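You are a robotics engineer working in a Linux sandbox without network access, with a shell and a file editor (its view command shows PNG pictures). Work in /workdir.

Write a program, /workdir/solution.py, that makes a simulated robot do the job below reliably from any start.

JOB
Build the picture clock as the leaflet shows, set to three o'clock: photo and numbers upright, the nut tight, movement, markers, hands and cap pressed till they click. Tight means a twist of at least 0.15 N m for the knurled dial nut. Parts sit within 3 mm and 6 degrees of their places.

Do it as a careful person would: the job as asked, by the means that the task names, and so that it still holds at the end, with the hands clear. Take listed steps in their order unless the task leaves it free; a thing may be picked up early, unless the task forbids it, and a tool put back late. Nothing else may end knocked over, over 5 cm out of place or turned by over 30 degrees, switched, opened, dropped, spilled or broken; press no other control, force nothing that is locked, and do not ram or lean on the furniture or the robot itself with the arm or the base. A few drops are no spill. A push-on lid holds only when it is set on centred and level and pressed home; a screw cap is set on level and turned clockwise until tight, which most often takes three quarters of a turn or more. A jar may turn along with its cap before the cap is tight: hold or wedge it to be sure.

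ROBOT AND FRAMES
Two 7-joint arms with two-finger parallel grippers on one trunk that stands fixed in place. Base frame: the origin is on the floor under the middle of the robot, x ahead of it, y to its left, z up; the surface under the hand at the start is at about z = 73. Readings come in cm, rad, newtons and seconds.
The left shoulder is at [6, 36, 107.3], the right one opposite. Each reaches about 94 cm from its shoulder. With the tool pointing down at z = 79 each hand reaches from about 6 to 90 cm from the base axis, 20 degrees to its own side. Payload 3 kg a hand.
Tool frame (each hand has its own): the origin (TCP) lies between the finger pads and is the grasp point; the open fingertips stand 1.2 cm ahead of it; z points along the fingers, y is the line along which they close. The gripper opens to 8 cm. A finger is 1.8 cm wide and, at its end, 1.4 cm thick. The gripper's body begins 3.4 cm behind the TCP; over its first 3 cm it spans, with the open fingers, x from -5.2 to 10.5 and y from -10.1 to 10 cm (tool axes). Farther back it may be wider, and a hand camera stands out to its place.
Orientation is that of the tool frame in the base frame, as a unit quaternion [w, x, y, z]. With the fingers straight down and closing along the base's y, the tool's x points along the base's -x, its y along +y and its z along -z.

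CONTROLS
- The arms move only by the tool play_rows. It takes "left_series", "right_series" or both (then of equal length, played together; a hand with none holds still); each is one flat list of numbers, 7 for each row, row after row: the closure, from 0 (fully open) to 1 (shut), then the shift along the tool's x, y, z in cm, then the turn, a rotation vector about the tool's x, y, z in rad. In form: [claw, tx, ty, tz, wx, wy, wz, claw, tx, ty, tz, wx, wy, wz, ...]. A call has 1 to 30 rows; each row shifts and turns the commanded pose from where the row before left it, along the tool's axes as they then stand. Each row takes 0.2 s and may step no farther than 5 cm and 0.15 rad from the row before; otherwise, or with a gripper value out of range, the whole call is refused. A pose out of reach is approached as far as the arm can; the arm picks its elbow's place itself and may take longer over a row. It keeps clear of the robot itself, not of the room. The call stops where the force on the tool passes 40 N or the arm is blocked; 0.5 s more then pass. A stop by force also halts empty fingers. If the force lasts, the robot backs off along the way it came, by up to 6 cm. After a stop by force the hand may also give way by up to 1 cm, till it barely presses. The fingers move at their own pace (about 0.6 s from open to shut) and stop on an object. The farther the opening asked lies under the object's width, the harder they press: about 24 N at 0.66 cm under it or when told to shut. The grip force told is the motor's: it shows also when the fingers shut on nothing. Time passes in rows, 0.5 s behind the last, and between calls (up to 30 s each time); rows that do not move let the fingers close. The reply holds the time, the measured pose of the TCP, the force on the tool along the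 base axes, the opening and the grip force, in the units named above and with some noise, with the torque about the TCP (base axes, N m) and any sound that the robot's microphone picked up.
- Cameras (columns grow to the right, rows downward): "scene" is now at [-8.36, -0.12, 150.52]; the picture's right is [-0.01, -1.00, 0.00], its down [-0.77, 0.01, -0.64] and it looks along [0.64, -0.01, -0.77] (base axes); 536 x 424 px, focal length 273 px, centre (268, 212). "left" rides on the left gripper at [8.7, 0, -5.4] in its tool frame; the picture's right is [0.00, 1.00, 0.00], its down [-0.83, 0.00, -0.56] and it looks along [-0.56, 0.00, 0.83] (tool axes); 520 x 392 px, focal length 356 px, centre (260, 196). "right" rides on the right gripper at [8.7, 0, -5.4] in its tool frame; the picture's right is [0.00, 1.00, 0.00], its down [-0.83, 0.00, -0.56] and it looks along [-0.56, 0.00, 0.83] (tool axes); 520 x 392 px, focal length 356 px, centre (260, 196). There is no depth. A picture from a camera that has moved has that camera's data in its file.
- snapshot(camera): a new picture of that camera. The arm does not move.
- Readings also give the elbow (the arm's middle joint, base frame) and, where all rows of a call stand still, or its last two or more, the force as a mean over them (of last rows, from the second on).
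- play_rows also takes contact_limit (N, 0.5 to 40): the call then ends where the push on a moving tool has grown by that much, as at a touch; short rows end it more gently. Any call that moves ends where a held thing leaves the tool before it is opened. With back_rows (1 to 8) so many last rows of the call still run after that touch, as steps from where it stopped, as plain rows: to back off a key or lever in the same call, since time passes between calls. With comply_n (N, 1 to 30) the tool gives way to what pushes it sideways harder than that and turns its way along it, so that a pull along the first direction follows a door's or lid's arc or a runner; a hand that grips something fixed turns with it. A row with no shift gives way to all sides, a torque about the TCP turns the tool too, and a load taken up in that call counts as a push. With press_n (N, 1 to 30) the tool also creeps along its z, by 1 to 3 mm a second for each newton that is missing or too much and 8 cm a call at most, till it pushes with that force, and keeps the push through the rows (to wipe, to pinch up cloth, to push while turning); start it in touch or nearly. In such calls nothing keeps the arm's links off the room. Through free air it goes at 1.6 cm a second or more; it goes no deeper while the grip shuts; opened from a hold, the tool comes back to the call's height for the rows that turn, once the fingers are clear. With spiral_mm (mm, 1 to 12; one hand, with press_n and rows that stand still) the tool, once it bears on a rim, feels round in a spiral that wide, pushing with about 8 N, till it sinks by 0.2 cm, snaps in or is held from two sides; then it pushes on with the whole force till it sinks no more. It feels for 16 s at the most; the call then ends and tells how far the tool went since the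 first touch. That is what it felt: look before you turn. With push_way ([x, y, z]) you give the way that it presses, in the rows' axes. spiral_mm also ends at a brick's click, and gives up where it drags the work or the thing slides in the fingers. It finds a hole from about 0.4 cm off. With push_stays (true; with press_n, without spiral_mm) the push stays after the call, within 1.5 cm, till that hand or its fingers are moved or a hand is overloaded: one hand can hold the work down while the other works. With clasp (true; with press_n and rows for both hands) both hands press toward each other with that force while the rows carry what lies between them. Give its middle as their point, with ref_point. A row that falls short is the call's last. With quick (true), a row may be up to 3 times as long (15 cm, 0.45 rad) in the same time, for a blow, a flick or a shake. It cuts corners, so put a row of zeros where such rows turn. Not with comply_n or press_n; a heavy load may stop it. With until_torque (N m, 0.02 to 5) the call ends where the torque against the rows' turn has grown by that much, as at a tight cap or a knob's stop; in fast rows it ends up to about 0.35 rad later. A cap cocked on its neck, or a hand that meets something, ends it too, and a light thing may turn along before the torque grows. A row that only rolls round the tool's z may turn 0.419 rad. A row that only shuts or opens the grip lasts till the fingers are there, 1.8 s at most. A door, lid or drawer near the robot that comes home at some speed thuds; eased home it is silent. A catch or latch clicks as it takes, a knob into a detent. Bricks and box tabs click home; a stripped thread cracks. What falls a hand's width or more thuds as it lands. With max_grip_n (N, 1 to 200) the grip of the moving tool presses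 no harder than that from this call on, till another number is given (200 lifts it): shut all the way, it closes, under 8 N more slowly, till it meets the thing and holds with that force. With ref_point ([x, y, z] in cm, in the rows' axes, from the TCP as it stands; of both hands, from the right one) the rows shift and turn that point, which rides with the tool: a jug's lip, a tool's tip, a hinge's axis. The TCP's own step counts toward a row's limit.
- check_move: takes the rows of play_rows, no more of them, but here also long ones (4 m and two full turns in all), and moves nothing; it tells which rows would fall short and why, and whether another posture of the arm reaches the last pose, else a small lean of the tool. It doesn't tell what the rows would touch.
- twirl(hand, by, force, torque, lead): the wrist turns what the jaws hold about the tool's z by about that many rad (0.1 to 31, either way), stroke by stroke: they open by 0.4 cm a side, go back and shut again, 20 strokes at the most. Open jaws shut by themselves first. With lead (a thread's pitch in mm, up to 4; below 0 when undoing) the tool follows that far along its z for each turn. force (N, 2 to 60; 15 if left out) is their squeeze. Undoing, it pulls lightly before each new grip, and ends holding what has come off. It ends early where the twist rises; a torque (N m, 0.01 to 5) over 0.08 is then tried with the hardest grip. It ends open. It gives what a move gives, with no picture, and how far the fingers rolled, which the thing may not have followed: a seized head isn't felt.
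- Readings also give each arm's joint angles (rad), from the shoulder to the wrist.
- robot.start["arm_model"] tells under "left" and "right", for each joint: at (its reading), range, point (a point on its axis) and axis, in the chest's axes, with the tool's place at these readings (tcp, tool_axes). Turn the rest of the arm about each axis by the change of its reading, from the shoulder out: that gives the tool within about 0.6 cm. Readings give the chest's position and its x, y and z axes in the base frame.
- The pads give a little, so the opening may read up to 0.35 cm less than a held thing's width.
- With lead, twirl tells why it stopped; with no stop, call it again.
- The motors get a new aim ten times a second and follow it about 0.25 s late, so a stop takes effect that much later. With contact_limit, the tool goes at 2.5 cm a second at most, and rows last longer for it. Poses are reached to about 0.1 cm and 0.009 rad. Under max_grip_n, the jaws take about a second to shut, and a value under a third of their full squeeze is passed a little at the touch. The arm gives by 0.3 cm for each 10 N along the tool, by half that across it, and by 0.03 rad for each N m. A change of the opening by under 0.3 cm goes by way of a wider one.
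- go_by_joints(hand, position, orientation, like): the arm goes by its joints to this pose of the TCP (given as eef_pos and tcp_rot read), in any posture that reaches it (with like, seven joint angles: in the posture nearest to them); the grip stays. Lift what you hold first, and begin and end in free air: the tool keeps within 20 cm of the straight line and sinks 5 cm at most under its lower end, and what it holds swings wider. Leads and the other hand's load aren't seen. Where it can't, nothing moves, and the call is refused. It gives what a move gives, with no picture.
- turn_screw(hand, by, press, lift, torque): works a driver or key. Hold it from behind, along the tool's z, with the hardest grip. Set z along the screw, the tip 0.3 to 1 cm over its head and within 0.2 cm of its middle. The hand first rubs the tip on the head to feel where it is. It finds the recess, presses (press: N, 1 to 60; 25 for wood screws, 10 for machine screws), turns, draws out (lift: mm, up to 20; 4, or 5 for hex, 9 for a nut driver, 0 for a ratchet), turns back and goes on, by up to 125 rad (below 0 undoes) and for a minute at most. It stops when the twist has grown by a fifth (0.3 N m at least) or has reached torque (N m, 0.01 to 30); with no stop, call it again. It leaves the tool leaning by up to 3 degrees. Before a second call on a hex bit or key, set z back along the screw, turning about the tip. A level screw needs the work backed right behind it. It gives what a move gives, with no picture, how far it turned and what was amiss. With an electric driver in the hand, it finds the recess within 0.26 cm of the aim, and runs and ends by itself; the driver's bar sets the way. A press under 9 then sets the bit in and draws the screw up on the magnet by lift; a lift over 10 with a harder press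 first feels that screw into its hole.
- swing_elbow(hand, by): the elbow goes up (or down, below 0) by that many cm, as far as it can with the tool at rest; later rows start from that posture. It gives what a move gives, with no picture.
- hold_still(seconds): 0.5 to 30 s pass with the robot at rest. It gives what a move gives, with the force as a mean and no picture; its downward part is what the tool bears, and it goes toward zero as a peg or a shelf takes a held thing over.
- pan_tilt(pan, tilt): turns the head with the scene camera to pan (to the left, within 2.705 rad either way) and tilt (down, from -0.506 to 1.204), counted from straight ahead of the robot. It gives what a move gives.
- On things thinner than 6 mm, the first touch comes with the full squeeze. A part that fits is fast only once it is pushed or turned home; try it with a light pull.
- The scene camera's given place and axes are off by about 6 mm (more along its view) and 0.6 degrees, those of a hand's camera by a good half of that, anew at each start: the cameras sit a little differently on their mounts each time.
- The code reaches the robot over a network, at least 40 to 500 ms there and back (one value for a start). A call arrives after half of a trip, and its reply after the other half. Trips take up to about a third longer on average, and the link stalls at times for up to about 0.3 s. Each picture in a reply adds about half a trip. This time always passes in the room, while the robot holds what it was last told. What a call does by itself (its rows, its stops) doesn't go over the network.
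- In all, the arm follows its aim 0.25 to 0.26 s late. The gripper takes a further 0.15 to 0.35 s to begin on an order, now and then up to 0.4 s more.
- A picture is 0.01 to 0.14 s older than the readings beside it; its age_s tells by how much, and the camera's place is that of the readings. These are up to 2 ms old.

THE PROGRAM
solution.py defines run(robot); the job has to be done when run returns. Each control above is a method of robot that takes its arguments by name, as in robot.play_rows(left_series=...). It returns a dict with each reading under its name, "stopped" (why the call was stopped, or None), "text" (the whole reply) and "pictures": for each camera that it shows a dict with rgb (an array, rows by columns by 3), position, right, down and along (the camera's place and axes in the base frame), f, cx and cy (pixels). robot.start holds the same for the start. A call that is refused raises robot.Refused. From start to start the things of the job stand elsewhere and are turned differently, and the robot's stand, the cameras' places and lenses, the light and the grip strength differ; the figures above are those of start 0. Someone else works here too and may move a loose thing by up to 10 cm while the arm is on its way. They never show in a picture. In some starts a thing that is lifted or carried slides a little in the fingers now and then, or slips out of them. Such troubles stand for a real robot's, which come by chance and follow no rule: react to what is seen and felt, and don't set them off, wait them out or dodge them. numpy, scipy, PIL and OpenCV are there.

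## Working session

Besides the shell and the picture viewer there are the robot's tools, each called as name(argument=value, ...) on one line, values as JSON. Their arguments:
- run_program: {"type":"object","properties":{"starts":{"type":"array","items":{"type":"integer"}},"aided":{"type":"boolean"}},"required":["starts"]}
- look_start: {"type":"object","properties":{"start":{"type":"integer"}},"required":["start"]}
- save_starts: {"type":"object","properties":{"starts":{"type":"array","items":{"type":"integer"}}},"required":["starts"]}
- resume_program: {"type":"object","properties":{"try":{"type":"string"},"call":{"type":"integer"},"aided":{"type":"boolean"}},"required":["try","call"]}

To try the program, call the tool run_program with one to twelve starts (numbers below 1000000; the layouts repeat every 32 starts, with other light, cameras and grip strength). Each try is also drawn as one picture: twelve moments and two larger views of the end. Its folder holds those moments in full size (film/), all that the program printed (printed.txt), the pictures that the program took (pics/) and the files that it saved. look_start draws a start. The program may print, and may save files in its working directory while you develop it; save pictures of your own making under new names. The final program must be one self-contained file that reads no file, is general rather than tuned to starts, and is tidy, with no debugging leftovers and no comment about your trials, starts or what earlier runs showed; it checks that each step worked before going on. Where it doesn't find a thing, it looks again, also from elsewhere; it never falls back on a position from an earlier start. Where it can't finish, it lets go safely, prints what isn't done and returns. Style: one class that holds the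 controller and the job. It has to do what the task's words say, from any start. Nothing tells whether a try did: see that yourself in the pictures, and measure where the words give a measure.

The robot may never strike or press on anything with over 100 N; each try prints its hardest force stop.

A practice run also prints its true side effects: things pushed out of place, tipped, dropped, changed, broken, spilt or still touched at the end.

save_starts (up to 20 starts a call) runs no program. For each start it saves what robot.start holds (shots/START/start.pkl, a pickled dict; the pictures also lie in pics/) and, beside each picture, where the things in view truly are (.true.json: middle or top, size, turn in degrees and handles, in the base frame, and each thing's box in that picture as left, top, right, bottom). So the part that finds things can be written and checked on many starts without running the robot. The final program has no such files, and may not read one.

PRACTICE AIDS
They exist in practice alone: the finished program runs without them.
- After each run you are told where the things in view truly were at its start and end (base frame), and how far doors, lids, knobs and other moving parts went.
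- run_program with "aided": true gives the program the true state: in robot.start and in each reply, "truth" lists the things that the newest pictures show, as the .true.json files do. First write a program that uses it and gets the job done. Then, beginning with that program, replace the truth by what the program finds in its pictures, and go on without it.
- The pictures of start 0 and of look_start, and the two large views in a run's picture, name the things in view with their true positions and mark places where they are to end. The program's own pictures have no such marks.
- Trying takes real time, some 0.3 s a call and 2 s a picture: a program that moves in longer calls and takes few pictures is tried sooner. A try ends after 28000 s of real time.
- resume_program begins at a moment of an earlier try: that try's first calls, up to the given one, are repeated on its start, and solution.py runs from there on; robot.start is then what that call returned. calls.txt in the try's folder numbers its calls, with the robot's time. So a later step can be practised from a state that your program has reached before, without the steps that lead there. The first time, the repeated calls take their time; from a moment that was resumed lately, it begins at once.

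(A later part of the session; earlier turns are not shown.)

```bash
cd /workdir; ls; ls dev; wc -l dev/[a-e]_*.py; cat mk.sh; df -h /workdir | tail -1
```

```text
dev
dev_bak20
dev_bak21
dev_bak22
ed.py
lg.sh
mk.sh
mkexp.py
pics
runs
shots
solution.py
start0
v
a_geometry.py
b_vision.py
base.py
base2.py
base3.py
c_scene.py
cal0.npy
cal0r.npy
d_reach.py
dl.py
e_job.py
fit0.py
fitcase.py
fitparts.py
q1.py
q10.py
q11.py
q12.py
q13.py
q14.py
q15.py
q16.py
q17.py
q18.py
q19.py
q2.py
q20.py
q21.py
q22.py
q23.py
q24.py
q3.py
q30.py
q31.py
q32.py
q33.py
q34.py
q35.py
q36.py
q37.py
q38.py
q39.py
q4.py
q40.py
q5.py
q6.py
q7.py
q8.py
q9.py
t1.py
x_hand.py
z_debug.py
  224 dev/a_geometry.py
  230 dev/b_vision.py
  391 dev/c_scene.py
  277 dev/d_reach.py
  682 dev/e_job.py
 1804 total
#!/bin/bash
# mk.sh [dev [run call] | final]
cd /workdir
if [ "$1" = final ]; then cat dev/[a-e]_*.py | grep -v '#DBG' > solution.py
else cat dev/[a-e]_*.py dev/z_debug.py > solution.py
 [ -n "$2" ] && sed -i "s/^RESUME = None/RESUME = ('$2', $3)/" solution.py
fi
python -c "import ast;ast.parse(open('/workdir/solution.py').read())"; wc -l solution.py
/dev/vda        252G  3.5G   78G   5% /
```

```bash
cd /workdir; cat dev/e_job.py
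```

```text
# ---------------------------------------------------------------- the robot at work

SURVEY = [(x, y, yaw, pitch) for x, yaw, pitch, ys in (
    (66, -1.5, 0, (-29,)), (48, -1.5, 0, (-29,)), (58, -0.7, -0.05, (-28, -18, -8, 2)),
    (58, 0.7, -0.05, (-2, -12, -22, -32)), (36, 0, -0.2, (-32, -21, -10, 1))) for y in ys]
NUT_TORQUE = 0.2
CANDLE_SHIFT = 3.6
GIVE = 0.03  # cm that the arm gives for each newton


class ClockBuilder:
    """Moves the arms, keeps track of the parts and works through the leaflet's steps.

    A step that goes wrong raises RuntimeError; the hand is then freed and the step is tried afresh.
    """

    def __init__(self, robot):
        self.robot, self.reading = robot, robot.start
        self.closure = dict.fromkeys(SIDES, 0.0)
        self.hand = "right"
        self.cameras = {hand: Bag(mount=inverse(self.tool(hand)) @ told_pose(robot.start["pictures"][hand]), fault=np.eye(4))
                        for hand in SIDES}
        self.case = self.rack = self.walls = self.obstacles = self.held = None
        self.steps, self.fitted, self.loose = [], [], []
        self.leads, self.blind_spots, self.failures, self.candle_homes = [], [], [], []
        self.offsets = cycle([(0, 0, 0, 0), (-2, 5, 0, 0), (3, 2, 0, 0)])
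        self.mapped = False
        self.clicks = 0

    # -------- arms

    def tool(self, hand=None):
        hand = hand or self.hand
        turn = Rotation.from_quat(np.roll(self.reading[f"{hand}_tcp_rot"], -1)).as_rotvec()
        return rigid(self.reading[f"{hand}_eef_pos"], turn)

    def width(self):
        return self.reading[f"{self.hand}_width"]

    def note(self, reply):
        """Keeps a reply's readings and counts the clicks heard. True if nothing stopped the call."""
        self.reading = reply
        words = re.findall("[a-z]+", reply["text"])
        self.clicks += words.count("snap") - words.count("pop")
        return not reply["stopped"]

    def series(self, hand, poses):
        """The argument of play_rows that leads through the poses."""
        steps = [inverse(first) @ second for first, second in zip(poses, poses[1:])]
        rows = [(self.closure[hand], *step[:3, 3], *turn_between(np.eye(4), step)) for step in steps]
        return {f"{hand}_series": [float(value) for row in rows for value in row]}

    def play(self, poses, **options):
        """Plays the hand through the poses. True if it got to the last one."""
        for first in range(0, len(poses) - 1, 30):
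            done = self.note(self.robot.play_rows(**self.series(self.hand, poses[first:first + 31]), **options))
            if self.held and self.width() < 0.3:
                self.leads += [self.tool()[:3, 3], poses[first][:3, 3]]
                self.held = None
                raise RuntimeError("the part slipped out of the fingers")
            if not done:
                return False
        return True

    def move(self, goals, step=4.0, tolerance=1.0):
        """Moves through free air, coming to rest at each goal."""
        poses = [self.tool()]
        for goal in goals:
            if goal is goals[-1] or np.abs(goal - poses[-1]).max() > 0.01:
                poses += path(self.hand, poses[-1], goal, step) + [goal]
        if not self.play(poses):
            raise RuntimeError(f"the arm was stopped: {self.reading['stopped']}")
        if np.linalg.norm(self.tool()[:3, 3] - goals[-1][:3, 3]) > tolerance:
            raise RuntimeError("the arm fell short")

    def settle(self, goal):
        """Makes up for the arm's friction with a few small corrections."""
        for _ in range(3):
            if np.abs(goal - self.tool())[:3, 3].max() > 0.04 or np.linalg.norm(turn_between(self.tool(), goal)) > 0.005:
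                self.move([goal], 1.5)

    def creep(self, goal, limit, step=0.25):
        """Goes slowly toward the goal. False if a touch of limit newtons came first."""
        return self.play(sweep(self.hand, self.tool(), [goal, goal], step), contact_limit=limit)

    def grip(self, width):
        self.closure[self.hand] = 1 - width / 8
        self.play([self.tool()] * 2)

    def rise(self, by):
        self.move([raised(self.tool(), by)], 1.5, np.inf)

    def slack(self):
        """How far the held part can slide along the fingers before it leaves them."""
        return 1.2 - carry(self.held.pose, SHAPES[self.held.part.kind].corners)[:, 2].min()

    def travel(self, goal, opening=None, tolerance=1.0):
        """Takes the hand and its load to the goal, over all that stands between."""
        load = finger_points(max(self.width(), opening or 0))
        if self.held:
            points = carry(self.held.pose, SHAPES[self.held.part.kind].points)
            load = np.vstack([load, points, points + self.slack() * UP])
        waypoints = route(self.hand, self.tool(), goal, load, self.room())
        if opening:
            self.closure[self.hand] = 1 - opening / 8
        self.move(waypoints, 3.0 if self.held else 4.0, tolerance)

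    def swing(self, goal):
        """Goes by the joints to a pose high over the table, which leaves the arm untwisted with its elbow up."""
        if self.tool()[2, 3] < 96:
            self.travel(READY[self.hand], tolerance=np.inf)
        if self.tool()[2, 3] < TABLE + 11:
            raise RuntimeError("the arm can't rise")
        outward = np.arctan2(36 - SIDES[self.hand] * goal[1, 3], goal[0, 3] - 6)
        orientation = np.roll(Rotation.from_matrix(goal[:3, :3]).as_quat(), 1)
        if not self.note(self.robot.go_by_joints(hand=self.hand, position=goal[:3, 3].tolist(), orientation=orientation.tolist(),
                                                 like=[float(outward), 0, 0, 2.3, 0, 1, 0])):
            raise RuntimeError(f"the arm was stopped: {self.reading['stopped']}")

    def untwist(self):
        joints = self.reading[f"{self.hand}_joint angles"]
        if joints[1] < 0 or abs(joints[2]) > 0.5:
            self.swing(READY[self.hand])

    def use(self, hand):
        """Makes this the working hand; the other one goes out of its way."""
        for self.hand in SIDES:
            if self.hand != hand and gap(self.tool(), PARKED[self.hand]) > 2:
                self.swing(PARKED[self.hand])
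        self.hand = hand
        if hand:
            self.untwist()

    def within_reach(self, hand, goals):
        self.use(hand)
        poses = sweep(hand, self.tool(), goals, 100, 1.0)
        return "every row is in reach" in self.robot.check_move(**self.series(hand, poses))["text"]

    # -------- what stands where

    def boards(self):
        """What parts can lie on."""
        photo = [(SHAPES["photo"], self.case @ step.seat) for step in self.fitted if step.kind == "photo"]
        return [(SHAPES["case"], self.case), (SHAPES["rack"], self.rack)] + photo

    def screens(self):
        """What parts can hide behind."""
        return self.boards() + [solid_of(part) for part in self.loose if part.kind == "candle"]

    def built(self):
        return [(SHAPES[step.kind], self.case @ step.seat) for step in self.fitted]

    def solids(self, *without):
        return (self.boards()[:2] + self.built() + [(SHAPES["hanger"], self.case)]
                + [solid_of(part) for part in self.loose if not any(part is other for other in without)])

    def heights(self, *without):
        return np.maximum(self.obstacles, relief(self.solids(*without)))

    def room(self):
        return widened(self.heights())

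    def sockets(self):
        return np.vstack([carry(pose, np.c_[holes, np.zeros(len(holes))])[:, :2] for pose, holes in (
            (self.case, [*TILE_HOLES.values(), *STUD_HOLES]), (self.rack, RACK_ROUND_HOLES + RACK_SQUARE_HOLES))])

    def kinds_left(self):
        return list(dict.fromkeys(step.kind for step in self.steps[len(self.fitted):]))

    def forget(self, part):
        """Takes the part off the list. The map can't do without a candle, and has to be made anew."""
        self.loose = [other for other in self.loose if other is not part]
        self.mapped &= part.kind != "candle"

    # -------- looking

    def picture(self, hand):
        return self.robot.snapshot(camera=hand)["pictures"][hand]

    def look(self):
        return make_view(self.picture(self.hand), self.hand, self.width(), self.cameras[self.hand])

    def look_at(self, point, earlier=(), distance=27):
        """A view of the point from the best place within reach, away from the earlier views' places."""
        tools = np.array([viewing_pose(point, yaw, pitch, distance) for yaw in turns(12) for pitch in (-0.4, -0.15, 0.15, 0.45)])
        eyes = (tools @ MOUNT)[:, :3, 3]
        cost = (np.tile([0, 0.2, 0.6, 1.2], 12) + 10 * (tools[:, 0, 3] > 78)
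                + [5 * hidden(point[None], eye, self.screens())[0] for eye in eyes]
                + sum(3 * np.exp(-((eyes - view.eye) ** 2).sum(1) / 100) for view in earlier))
        room, options = self.room(), []
        for hand in SIDES:
            turn = np.abs(posture(hand, tools).yaw - posture(hand, self.tool(hand)[None]).yaw)
            total = cost + effort(hand, tools, 8, room) + 0.15 * turn + 0.5 * (hand != self.hand)
            options += [(total[k], hand, k) for k in np.flatnonzero(np.isfinite(total))]
        for _, hand, k in sorted(options)[:5]:
            if self.within_reach(hand, [tools[k]]):
                self.travel(tools[k], 8)
                return [self.look()]
        return []

    def scan(self):
        """Both hands take pictures of the table from well above it."""
        pictures = {hand: [] for hand in SIDES}
        self.closure = dict.fromkeys(SIDES, 0.0)
        for x, y, yaw, pitch in np.add(SURVEY, next(self.offsets)):
            goals = {"left": tool_pose((0, 0, 0), yaw, pitch), "right": tool_pose((0, 0, 0), yaw or min(0, y / 64), pitch)}
            ways = {hand: sweep(hand, self.tool(hand), [shifted(goal, (x, y + 42 * (hand == "left"), 105) - (goal @ MOUNT)[:3, 3])], 4.5)
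                    for hand, goal in goals.items()}
            rows, series = max(map(len, ways.values())) + 1, {}
            for hand, poses in ways.items():
                series.update(self.series(hand, poses + poses[-1:] * (rows - len(poses))))
            if not self.note(self.robot.play_rows(**series)):
                raise RuntimeError(f"the arms were stopped: {self.reading['stopped']}")
            for hand in SIDES:
                pictures[hand].append(self.picture(hand))
        for hand in SIDES:
            self.cameras[hand].wood = wood_hue(pictures[hand])
        return [make_view(picture, hand, 8, self.cameras[hand]) for hand in SIDES for picture in pictures[hand]]

    def fit_boards(self, views, case, rack, reaches):
        return calibrate(views, [(SHAPES["case face"], case), (SHAPES["rack"], rack)], self.cameras, reaches)

    def find_boards(self, views):
        case = find_board(views, [*TILE_HOLES.values(), *STUD_HOLES], CASE_TOP, QUARTER)
        rack = find_board(views, RACK_ROUND_HOLES + RACK_SQUARE_HOLES, RACK_TOP, np.pi)
        case, rack = self.fit_boards(views, case, rack, (0.8, 0.6, 0.4, 0.25, 0.15, 0.1))
        if agreement(views, SHAPES["case face"], case) < 0.3:
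            raise RuntimeError("the case was not found")
        self.case = upright_case(views, case)
        self.rack = max(rack, rack @ yawed((0, 0, 0), np.pi), key=lambda pose: agreement(views, SHAPES["rack"], pose))
        self.steps = leaflet_steps(self.case)

    def close_views(self, hand, point):
        """Views from all round the point, from as near as the hand works."""
        tools = np.array([tool_pose(point, yaw) for yaw in turns(16)])
        yaws = posture(hand, tools).yaw
        usable = [k for k in np.argsort(yaws) if effort(hand, tools[k], 8, self.room())[0] < 2]
        views = []
        for k in dict.fromkeys(part[0] for part in (usable, usable[len(usable) // 3:], usable[2 * len(usable) // 3:], usable[-1:]) if part):
            if self.within_reach(hand, [tools[k]]):
                self.travel(tools[k], 8)
                views.append(self.look())
        return views

    def survey(self):
        """Maps the table: the case, the rack, what is in the way, and the loose parts."""
        if self.obstacles is not None:
            self.use(None)
        self.hand, self.mapped = "right", False
        for part in self.loose:
            part.inspected = False
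        views = self.scan()
        if not self.fitted:
            self.find_boards(views)
        elif not self.case_at(seek_case(views, self.case, self.built())):
            raise RuntimeError("the case was not found")
        self.walls = find_walls(views, self.boards())
        columns = find_columns(views, self.boards())
        candles = list(find_candles(views, find_obstacles(columns, self.boards(), [], self.walls), self.boards()))
        self.candle_homes = self.candle_homes or [candle.pose[:2, 3] for candle in candles]
        self.loose = [part for part in self.loose if part.kind != "candle"] + candles
        self.take_stock(views, relief(self.boards()[:1]) == 0 if self.obstacles is None else np.ones(CELLS, bool))
        self.obstacles = find_obstacles(columns, self.boards(), self.loose, self.walls)
        self.blind_spots = blind_spots(views, self.boards(), self.walls)
        if not self.fitted:
            views += self.close_views("left", self.rack[:3, 3] + (RACK_TOP + 4.5) * UP)
            views += self.close_views("right", self.case[:3, 3] + (CASE_TOP + 3.5) * UP)
            self.case, self.rack = self.fit_boards(views, self.case, self.rack, (0.25, 0.15, 0.1, 0.07))
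        self.mapped = True

    def take_stock(self, views, wanted):
        """Brings the list of loose parts up to date for the wanted cells."""
        screens, wanted = self.screens(), wanted & (distance_to(self.walls > 0) > 0.6) & (PLACES[..., 0] > 30)
        for part in self.loose:
            shown = best_views(views, hub_of(part), screens, 4) if part.kind != "candle" else []
            if shown and wanted[map_cells(hub_of(part))] and merit(shown, part.kind, part.pose, screens) < 0.3:
                self.forget(part)
        known = self.built()[2 * (len(self.fitted) > 1):] + [(SHAPES["hanger"], self.case)] + [solid_of(part) for part in self.loose]
        self.loose += find_parts(views, self.kinds_left(), relief(self.boards()), screens, self.sockets(), wanted, known)

    def search(self, place):
        """Looks from two sides for parts around the place."""
        point, views = np.r_[place[:2], TABLE + 0.8 + relief(self.boards())[map_cells(place)]], []
        for _ in range(2):
            views += self.look_at(point, views)
        if views:
            self.take_stock(views, away_from(place) < 16)

    def case_at(self, pose):
        if pose is not None:
            self.case = pose
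        return pose is not None

    def check_case(self, view, things):
        """Follows the case; if it has been pushed away, looks for it from higher up. True if the view showed it."""
        def blockers(seen):
< truncated lines 299-385 >
...moves(hand, options, manner.opening, room)]
        return moves

    def clearings(self, part, step):
        """For a part that no hand can get at: (neighbour, move) that would make room for one."""
        near = [other for other in self.loose if other is not part and gap(other.pose, part.pose) < 11]
        candles = [other for other in near if other.kind == "candle"]
        for other in near:
            if other.kind != "candle" and access(part, self.heights(part, other), self.failures) < np.inf:
                yield from ((other, move) for move in self.moves(other, step))
        if candles and access(part, self.heights(part, *candles), self.failures) < np.inf:
            yield from sorted(((candle, move) for candle in candles for move in self.candle_shifts(candle, part)),
                              key=lambda option: option[1].cost)

    def options(self, step):
        """(part, move, whether the move only makes room) that would bring the step on; the best first."""
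        blocking, parts = self.in_the_way(step), self.candidates(step)
        for part in blocking + parts:
            yield from ((part, move, bool(blocking)) for move in self.moves(part, step) if not blocking or part is blocking[0])
        for part in blocking or [part for part in parts if part.kind == step.kind and part.merit > 0.44]:
            yield from ((other, move, True) for other, move in self.clearings(part, step))

    def choose(self, step):
        """The best option that the arm can carry out. Looks again, nearby and then all over, while there is none."""
        tried = None
        while True:
            while self.leads:
                known = list(self.loose)
                self.search(self.leads.pop(0))
                if any(part.kind == step.kind and not any(part is old for old in known) for part in self.loose):
                    self.leads = []
            stock = [id(part) for part in self.loose]
            for part, move, makes_room in self.options(step) if stock != tried else ():
                grasp, end = part.pose @ move.hold, move.end @ move.hold
                if self.within_reach(move.hand, [raised(grasp, 7), grasp, raised(grasp, 7), raised(end, 6), end]):
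                    return part, move, makes_room
            tried = stock
            if self.blind_spots:
                self.leads, self.blind_spots = self.blind_spots, []
            elif step.surveys < 2:
                step.surveys, tried = step.surveys + 1, None
                self.survey()
            else:
                raise LookupError("its part is not to be found within reach")

    # -------- handling a part

    def inspect(self, part, move):
        """Comes down over the part and looks at it twice. True if it is what it seemed and lies as it did."""
        before, number, views, blockers = part.pose, part.number, [], self.solids(part)
        self.travel(raised(part.pose @ move.hold, 7), move.opening)
        for height in (7, 2.6):
            reached = not views or self.creep(raised(part.pose @ move.hold, height), 5, 0.5)
            views.append(self.look())
            part.pose = track(views, part, blockers)
            part.merit = merit(views[-1:], part.kind, part.pose, blockers)
            if part.merit < 0.28 or not reached:
                self.forget(part)
                self.leads.append(hub_of(part))
                raise RuntimeError("the part is not where it was")
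        spot = spot_at(hub_of(part), KINDS[part.kind].paint, part.width, relief(self.boards()), self.sockets())
        other = identify(views, self.kinds_left(), spot, blockers) if part.kind not in ("movement", "photo") else None
        same = (not other or other.merit < merit(views, part.kind, part.pose, blockers) + 0.01 + 0.1 * np.linalg.norm(hub_of(other) - hub_of(part))
                or other.kind == part.kind and abs(lean(other.pose) - lean(part.pose)) < 0.2 and abs(other.pose[2, 3] - part.pose[2, 3]) < 0.3)
        if not same:
            part.kind, part.pose, part.merit, part.number = other.kind, other.pose, other.merit, None
        read_face(views, part, blockers)
        part.inspected = True
        return same and part.number == number and np.linalg.norm(turn_between(before, part.pose)) < 0.3

    def pick(self, part, move):
        goal, how = part.pose @ move.hold, HANDLING[part.kind]
        self.settle(raised(goal, 2.6))
        self.creep(goal, 4, 0.3)
        if self.tool()[2, 3] - goal[2, 3] < 0.25:
            self.settle(goal)
            self.grip(0)
        self.forget(part)
        if not (0.5 < self.width() < move.opening - 0.15 if move.rough else -0.4 < self.width() - how.width < 0.25):
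            self.leads.append(hub_of(part))
            if self.width() > 0.3:
                self.grip(move.opening)
            raise RuntimeError("the fingers did not get the part")
        pose = inverse(self.tool()) @ part.pose
        self.held = Bag(part=part, pose=shifted(pose, (0, -carry(pose, np.mean(how.band) * UP)[1], 0)), sure=not move.rough)
        if relief(self.boards()[:1])[map_cells(hub_of(part))] > 0 and not self.creep(raised(self.tool(), 1.0), 2.5):
            self.release()
            raise RuntimeError("the part is fast in the case")
        self.rise(2.5)

    def holding_at(self, pose):
        """The tool pose that puts the held part at this pose."""
        return pose @ inverse(self.held.pose)

    def release(self):
        width, self.held = self.width(), None
        self.grip(width + 0.9)

    def lay(self, end):
        """Puts the held part down on the table in that pose."""
        part = self.held.part
        over = 1.8 + self.slack() + (0 if self.held.sure else SHAPES[part.kind].extent)
        self.travel(self.holding_at(raised(end, over)))
        sure = self.held.sure and self.check_hold(self.look())
        goal = self.holding_at(end)
        if effort(self.hand, raised(goal, 0.3), self.width(), self.room())[0] == np.inf:
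            goal = shifted(self.tool(), (0, 0, goal[2, 3] - self.tool()[2, 3]))
        if sure:
            self.settle(raised(goal, 1.0))
        if not self.creep(raised(goal, -0.4), 2, 0.15):
            self.move([raised(self.tool(), max(0, GIVE * (self.reading[f"{self.hand}_contact_force"][2] - 1)))])
        part.pose, part.layings = self.tool() @ self.held.pose, part.layings + 1
        self.release()
        self.rise(5)
        if sure and lean(part.pose) < 0.25:
            part.pose = resting(part.kind, 0, heading(part.pose), hub_of(part), TABLE)
            self.loose.append(part)
        else:
            self.leads.append(hub_of(part))

    def press(self, force):
        """Pushes straight down, feeling round for the hole."""
        tool = self.tool()
        self.play([tool] * 4, press_n=force, spiral_mm=2.5, push_way=[float(value) for value in -tool[2, :3]])

    def push_home(self, step):
        """Lowers the held part into its seat, ledge by ledge. True once it has clicked or, if it has no catch, is down."""
        def above_seat():
            return (self.tool() @ self.held.pose)[2, 3] - (self.case @ step.seat)[2, 3]

        def home():
            return self.clicks > clicks or above_seat() < {"nut": 0.75, "photo": 0.3}.get(step.kind, -np.inf)

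        clicks, force = self.clicks, HANDLING[step.kind].force
        for _ in range(4):
            self.creep(raised(self.tool(), -above_seat() - 0.4), 3)
            if not home() and above_seat() < 0.35:
                self.creep(raised(self.tool(), -0.3 - GIVE * force), force, 0.08)
            before = above_seat()
            if not home():
                self.press(force)
            if home() or not 0.3 < above_seat() < before - 0.25:
                break
        return home()

    def insert(self, step, end):
        """Takes the held part to its seat and presses it home."""
        entry, seat, near = HANDLING[step.kind].entry, inverse(self.case) @ end, False
        self.travel(self.holding_at(raised(end, entry + 4)))
        for _ in range(6):
            view = self.look()
            if not self.check_hold(view):
                raise RuntimeError("the part has turned over in the fingers")
            in_view = self.check_case(view, self.built())
            goal = self.holding_at(self.case @ seat)
            if effort(self.hand, raised(goal, 0.3), self.width(), self.room(), True)[0] == np.inf:
                raise RuntimeError("the hand can't reach the seat with the part as it is held")
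            if not in_view:
                self.travel(raised(goal, entry + 4))
            self.settle(raised(goal, entry + 0.7))
            if near and in_view:
                if self.push_home(step):
                    return self.release()
                self.rise(goal[2, 3] + entry + 0.9 - self.tool()[2, 3])
            near = True
        raise RuntimeError("the part would not go into its seat")

    def tighten(self, step):
        """Turns the nut down its thread till it stands up to the twist that counts as tight."""
        axis = (self.case @ step.seat)[:3, 3] + 1.45 * UP
        room, yaws = self.room(), turns(24)
        costs = effort(self.hand, [tool_pose(axis + 0.7 * UP, yaw) for yaw in yaws], 3.6, room)
        tool = tool_pose(axis, yaws[np.argmin(sum(np.roll(np.minimum(costs, 50), k) for k in range(-5, 6)))])
        if np.linalg.norm(self.tool()[:3, 3] - axis) > 2:
            self.travel(raised(tool, 2), 3.6)
        for _ in range(4):
            self.grip(3.6)
            self.settle(tool)
            self.note(self.robot.twirl(hand=self.hand, by=20, force=25, torque=NUT_TORQUE + 0.05, lead=0.2))
            self.grip(3.6)
            self.settle(tool)
            self.grip(0)
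            tight = not self.play([tool @ yawed((0, 0, 0), turn) for turn in np.arange(0, 0.6, 0.04)], until_torque=NUT_TORQUE)
            self.grip(3.6)
            if tight:
                return
        raise RuntimeError("the nut would not tighten")

    def sits_right(self, step, views):
        """Whether the views show the step's part in its seat, neither raised nor turned."""
        seat, model = self.case @ step.seat, SHAPES[step.kind]
        blockers = self.boards()[:1] + [(SHAPES[other.kind], self.case @ other.seat) for other in self.fitted if other is not step]
        pose = refine(views, model, seat, (0.03, 0.03, 0.3, 0.01, 0.01, 0.2 * (step.kind not in ROUND)), (0.25, 0.15, 0.1, 0.05), blockers, seat)
        log('  verify', step.name, dp(seat, pose), round(agreement(views, model, pose, blockers), 2), true_near(carry(seat, model.middle)))  #DBG
        return agreement(views, model, pose, blockers) > 0.25 and abs(pose[2, 3] - seat[2, 3]) < 0.3 and abs(turn_between(seat, pose)[2]) < 0.1

    def verify(self, step):
        """Looks whether the part has stayed in its seat, if need be from two more sides."""
        self.rise(6)
        views = [self.look()]
        if self.check_case(views[0], self.built()) and self.sits_right(step, views):
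            return
        for _ in range(2):
            views += self.look_at((self.case @ step.seat)[:3, 3], views, 20)
        if not self.sits_right(step, views[1:]):
            self.fitted.pop()
            self.leads.append((self.case @ step.seat)[:3, 3])
            raise RuntimeError("the part does not sit right")

    # -------- the job

    def bring(self, step):
        """One go at the step's part: it ends seated, or better placed or better known for the next go."""
        part, move, makes_room = self.choose(step)
        self.failures.append(part.pose @ move.hold)
        wanted = self.inspect(part, move) and (makes_room or part.kind == step.kind and part.number in (None, step.number))
        if wanted:
            self.pick(part, move)
        if wanted or part.kind == step.kind:
            self.failures.pop()
        if not wanted:
            self.rise(4)
        elif move.final:
            self.insert(step, move.end)
            self.fitted.append(step)
        else:
            self.lay(move.end)

    def attempt(self, step):
        """Carries the step on from where it stands."""
        if not self.mapped:
            self.survey()
        if step in self.fitted:
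            self.look_at((self.case @ step.seat)[:3, 3], distance=20)
        else:
            self.bring(step)
        if step in self.fitted:
            if step.kind == "nut":
                self.tighten(step)
            self.verify(step)
            step.done = True

    def free_hand(self):
        """Lifts the hand clear and puts down what it holds."""
        self.rise(max(1.0, TABLE + 11 - self.tool()[2, 3]))
        if self.held:
            self.untwist()
            part, hold, heights = self.held.part, inverse(self.held.pose), self.heights()
            part.pose = self.tool() @ self.held.pose
            options = [(hold, end, cost) for end, cost in layings(part, hold, open_spots(heights), heading(part.pose), not self.held.sure)]
            moves = cheapest_moves(self.hand, options, self.width() + 0.8, widened(heights))
            self.lay(moves[0].end if moves else shifted(part.pose, np.r_[open_spots(heights)[0][0], TABLE + 2] - hub_of(part)))

    def persist(self, action, done, setbacks):
        """Repeats the action till done() holds, freeing the hand after each of at most so many setbacks."""
        trouble = False
        for _ in range(3 * setbacks):
            try:
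                if trouble or self.held:
                    self.free_hand()
                    trouble = False
                action()
            except (RuntimeError, self.robot.Refused) as error:
                trouble, setbacks = True, setbacks - 1
                print("Setback:", error)
            if done():
                return
            if setbacks < 0:
                break
        raise LookupError("it failed too often")

    def build(self):
        try:
            self.persist(self.survey, lambda: self.mapped, 2)
            for step in self.steps:
                self.persist(lambda: self.attempt(step), lambda: step.done, 12)
            print("The clock is built and set to three o'clock.")
        except LookupError as error:
            left = [step.name for step in self.steps if not step.done] or ["the whole clock"]
            print(f"Gave up on {left[0]}: {error}. Not done: {', '.join(left)}.")
        if self.obstacles is not None:
            self.withdraw()

    def withdraw(self):
        """Leaves both hands empty and clear of the clock."""
        try:
            self.persist(lambda: self.use(None), lambda: self.hand is None, 3)
        except LookupError:
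            print("The hands could not be parked.")
            if self.held:
                self.held = None
                self.creep(raised(self.tool(), TABLE + 1.4 - self.tool()[2, 3]), 3)
                self.release()
                self.play(sweep(self.hand, self.tool(), [raised(self.tool(), 8)]))


def run(robot):
    ClockBuilder(robot).build()
```

```bash
cd /workdir; sed -n 296,388p dev/e_job.py
```

```text
    def check_case(self, view, things):
        """Follows the case; if it has been pushed away, looks for it from higher up. True if the view showed it."""
        def blockers(seen):
            return things + ([(SHAPES[self.held.part.kind], seen.tool @ self.held.pose)] if self.held else [])

        guesses = [(shifted(self.case, (x, y, 0)), 0.25) for x, y in [(0, 0), *ring(0.5, count=4)]]
        if self.case_at(follow_case([view], guesses, blockers(view))):
            return True
        self.rise(TABLE + 22 - self.tool()[2, 3])
        view = self.look()
        if not self.case_at(seek_case([view], self.case, blockers(view)[len(things):])):
            self.mapped = False
            raise RuntimeError("the case is not where it was")
        return False

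    def check_hold(self, view):
        """Measures how the part sits in the fingers, where it may have slid or swung. True if that could be seen."""
        kind, start = self.held.part.kind, view.tool @ self.held.pose
        model = SHAPES[kind]
        pinch = view.tool @ rigid(carry(self.held.pose, np.mean(HANDLING[kind].band) * UP))

        def fit(shifts, swings, spread, doubt):
            fits = [refine([view], model, pinch @ rigid((x, 0, z), (0, swing, 0)) @ inverse(pinch) @ start,
                           spread, (0.15, 0.1, 0.05), frame=pinch) for x, z in shifts for swing in swings]
            return max(((agreement([view], model, pose) - doubt, pose) for pose in fits), key=lambda one: one[0])

        around, free = ((0, 0), (0, 0.35), (-0.35, 0), (0.35, 0)), (0.15, 0.08, 0.25, 0.08, 0.15, 0.15)
        fits = [fit(((0, 0), (-0.2, 0), (0.2, 0)), [0], (0.1, 0.03, 0.03, 0.005, 0.01, 0.04), 0),
                fit(around, [0], (0.15, 0.08, 0.2, 0.06, 0.06, 0.12), 0.08), fit(around, (-0.3, 0.3), free, 0.15)]
        if max(score for score, _ in fits) < 0.5:
            fits.append(fit(around, (-1.5, -1.2, -0.9, -0.6, 0.6, 0.9, 1.2, 1.5), free, 0.2))
            fits.append(fit([(0, z) for z in np.arange(0.3, self.slack() + 0.4, 0.4)], [0], free, 0.15))
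        log('  fits', *[f'{s:.2f} {dp(self.held.pose, inverse(view.tool) @ p)}' for s, p in fits[:2]], *[f'{s:.2f}' for s, p in fits[2:]])  #DBG
        score, pose = max(fits, key=lambda one: one[0])
        self.held.sure = score > 0.35
        if self.held.sure:
            self.held.pose = inverse(view.tool) @ pose
        return self.held.sure

    # -------- choosing a part and a way to move it

    def candidates(self, step):
        """The loose parts that are, or on a closer look may be, the step's part; the likeliest first."""
        def doubt(part):
            if part.kind == step.kind and part.number in (step.number, None):
                return (part.number != step.number) + 0.5 * (not upright(part)) + (part.merit < 0.44)
            return 3 - part.merit if part.kind == LOOK_ALIKES.get(step.kind) and not part.inspected else np.inf

        near = [part for part in self.loose if doubt(part) < np.inf]
        return sorted(near, key=lambda part: doubt(part) - 0.2 * part.layings - part.merit)

    def in_the_way(self, step):
        """The loose parts that lie on the case where the step's part is to go."""
        taken = distance_to(relief([(SHAPES[step.kind], self.case @ step.seat)]) > 0) < 1.0
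        return [part for part in self.loose if (taken & (relief([solid_of(part)]) > 0)).any()]

    def moves(self, part, step):
        """Ways to bring the part to its seat, or else nearer to that by putting it down afresh; the best first."""
        heights, seat = self.heights(part), self.case @ step.seat
        room, spots = widened(heights), open_spots(heights)
        seats = [seat @ yawed((0, 0, 0), turn) for turn in turns(24 if part.kind in ROUND else 1)]
        seated = Bag(kind=step.kind, pose=seat)
        afresh = min((cost for hand in SIDES for _, cost in pickups(seated, hand, room, manners(seated)[0])), default=9)
        for manner in manners(part):
            ready = part.kind == step.kind and part.number == step.number and upright(part) and not manner.rough
            release, moves = (manner.opening if manner.rough else HANDLING[part.kind].width) + 0.8, []
            for hand in SIDES:
                holds = pickups(part, hand, room, manner, self.failures)
                direct = [(hold, end, cost) for hold, cost in holds for end in seats if ready]
                anew = [(hold, end, cost + more + afresh + 1.2 + 2 * part.layings * ready)
                         for hold, cost in holds[:8 if upright(part) or manner.rough else None]
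                         for end, more in layings(part, hold, spots, heading(seat), manner.rough)]
                for options, final in ((direct, True), (anew, False)):
                    moves += [Bag(final=final, **vars(move), **vars(manner)) for move in cheapest_moves(hand, options, release, room)]
            yield from sorted(moves, key=lambda move: move.cost)[:24:3]

    def candle_shifts(self, candle, part):
        """Moves that set a candle a little off its place, so that a hand can get at the part beside it."""
        home = min(self.candle_homes, key=lambda place: np.linalg.norm(place - candle.pose[:2, 3]))
        untouched = np.linalg.norm(home - candle.pose[:2, 3]) < 1
        heights, others, ends = self.heights(candle), self.heights(candle, part), []
        for place in ring(CANDLE_SHIFT, *home, count=12):
            end = shifted(candle.pose, np.r_[place - candle.pose[:2, 3], 0])
            if distance_to(heights > 0)[map_cells(place)] > 1.8:
                cost = access(part, np.maximum(others, relief([(SHAPES["candle"], end)])), self.failures)
                ends.append((end, min(cost, 30 if untouched else np.inf) - 0.2 * gap(end, part.pose)))
        room, manner, moves = widened(heights), manners(candle)[0], []
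        for hand in SIDES:
            options = [(hold, end, cost + more) for hold, cost in pickups(candle, hand, room, manner, self.failures) for end, more in ends]
            moves += [Bag(final=False, **vars(move), **vars(manner)) for move in cheapest_moves(hand, options, manner.opening, room)]
        return moves

    def clearings(self, part, step):
```

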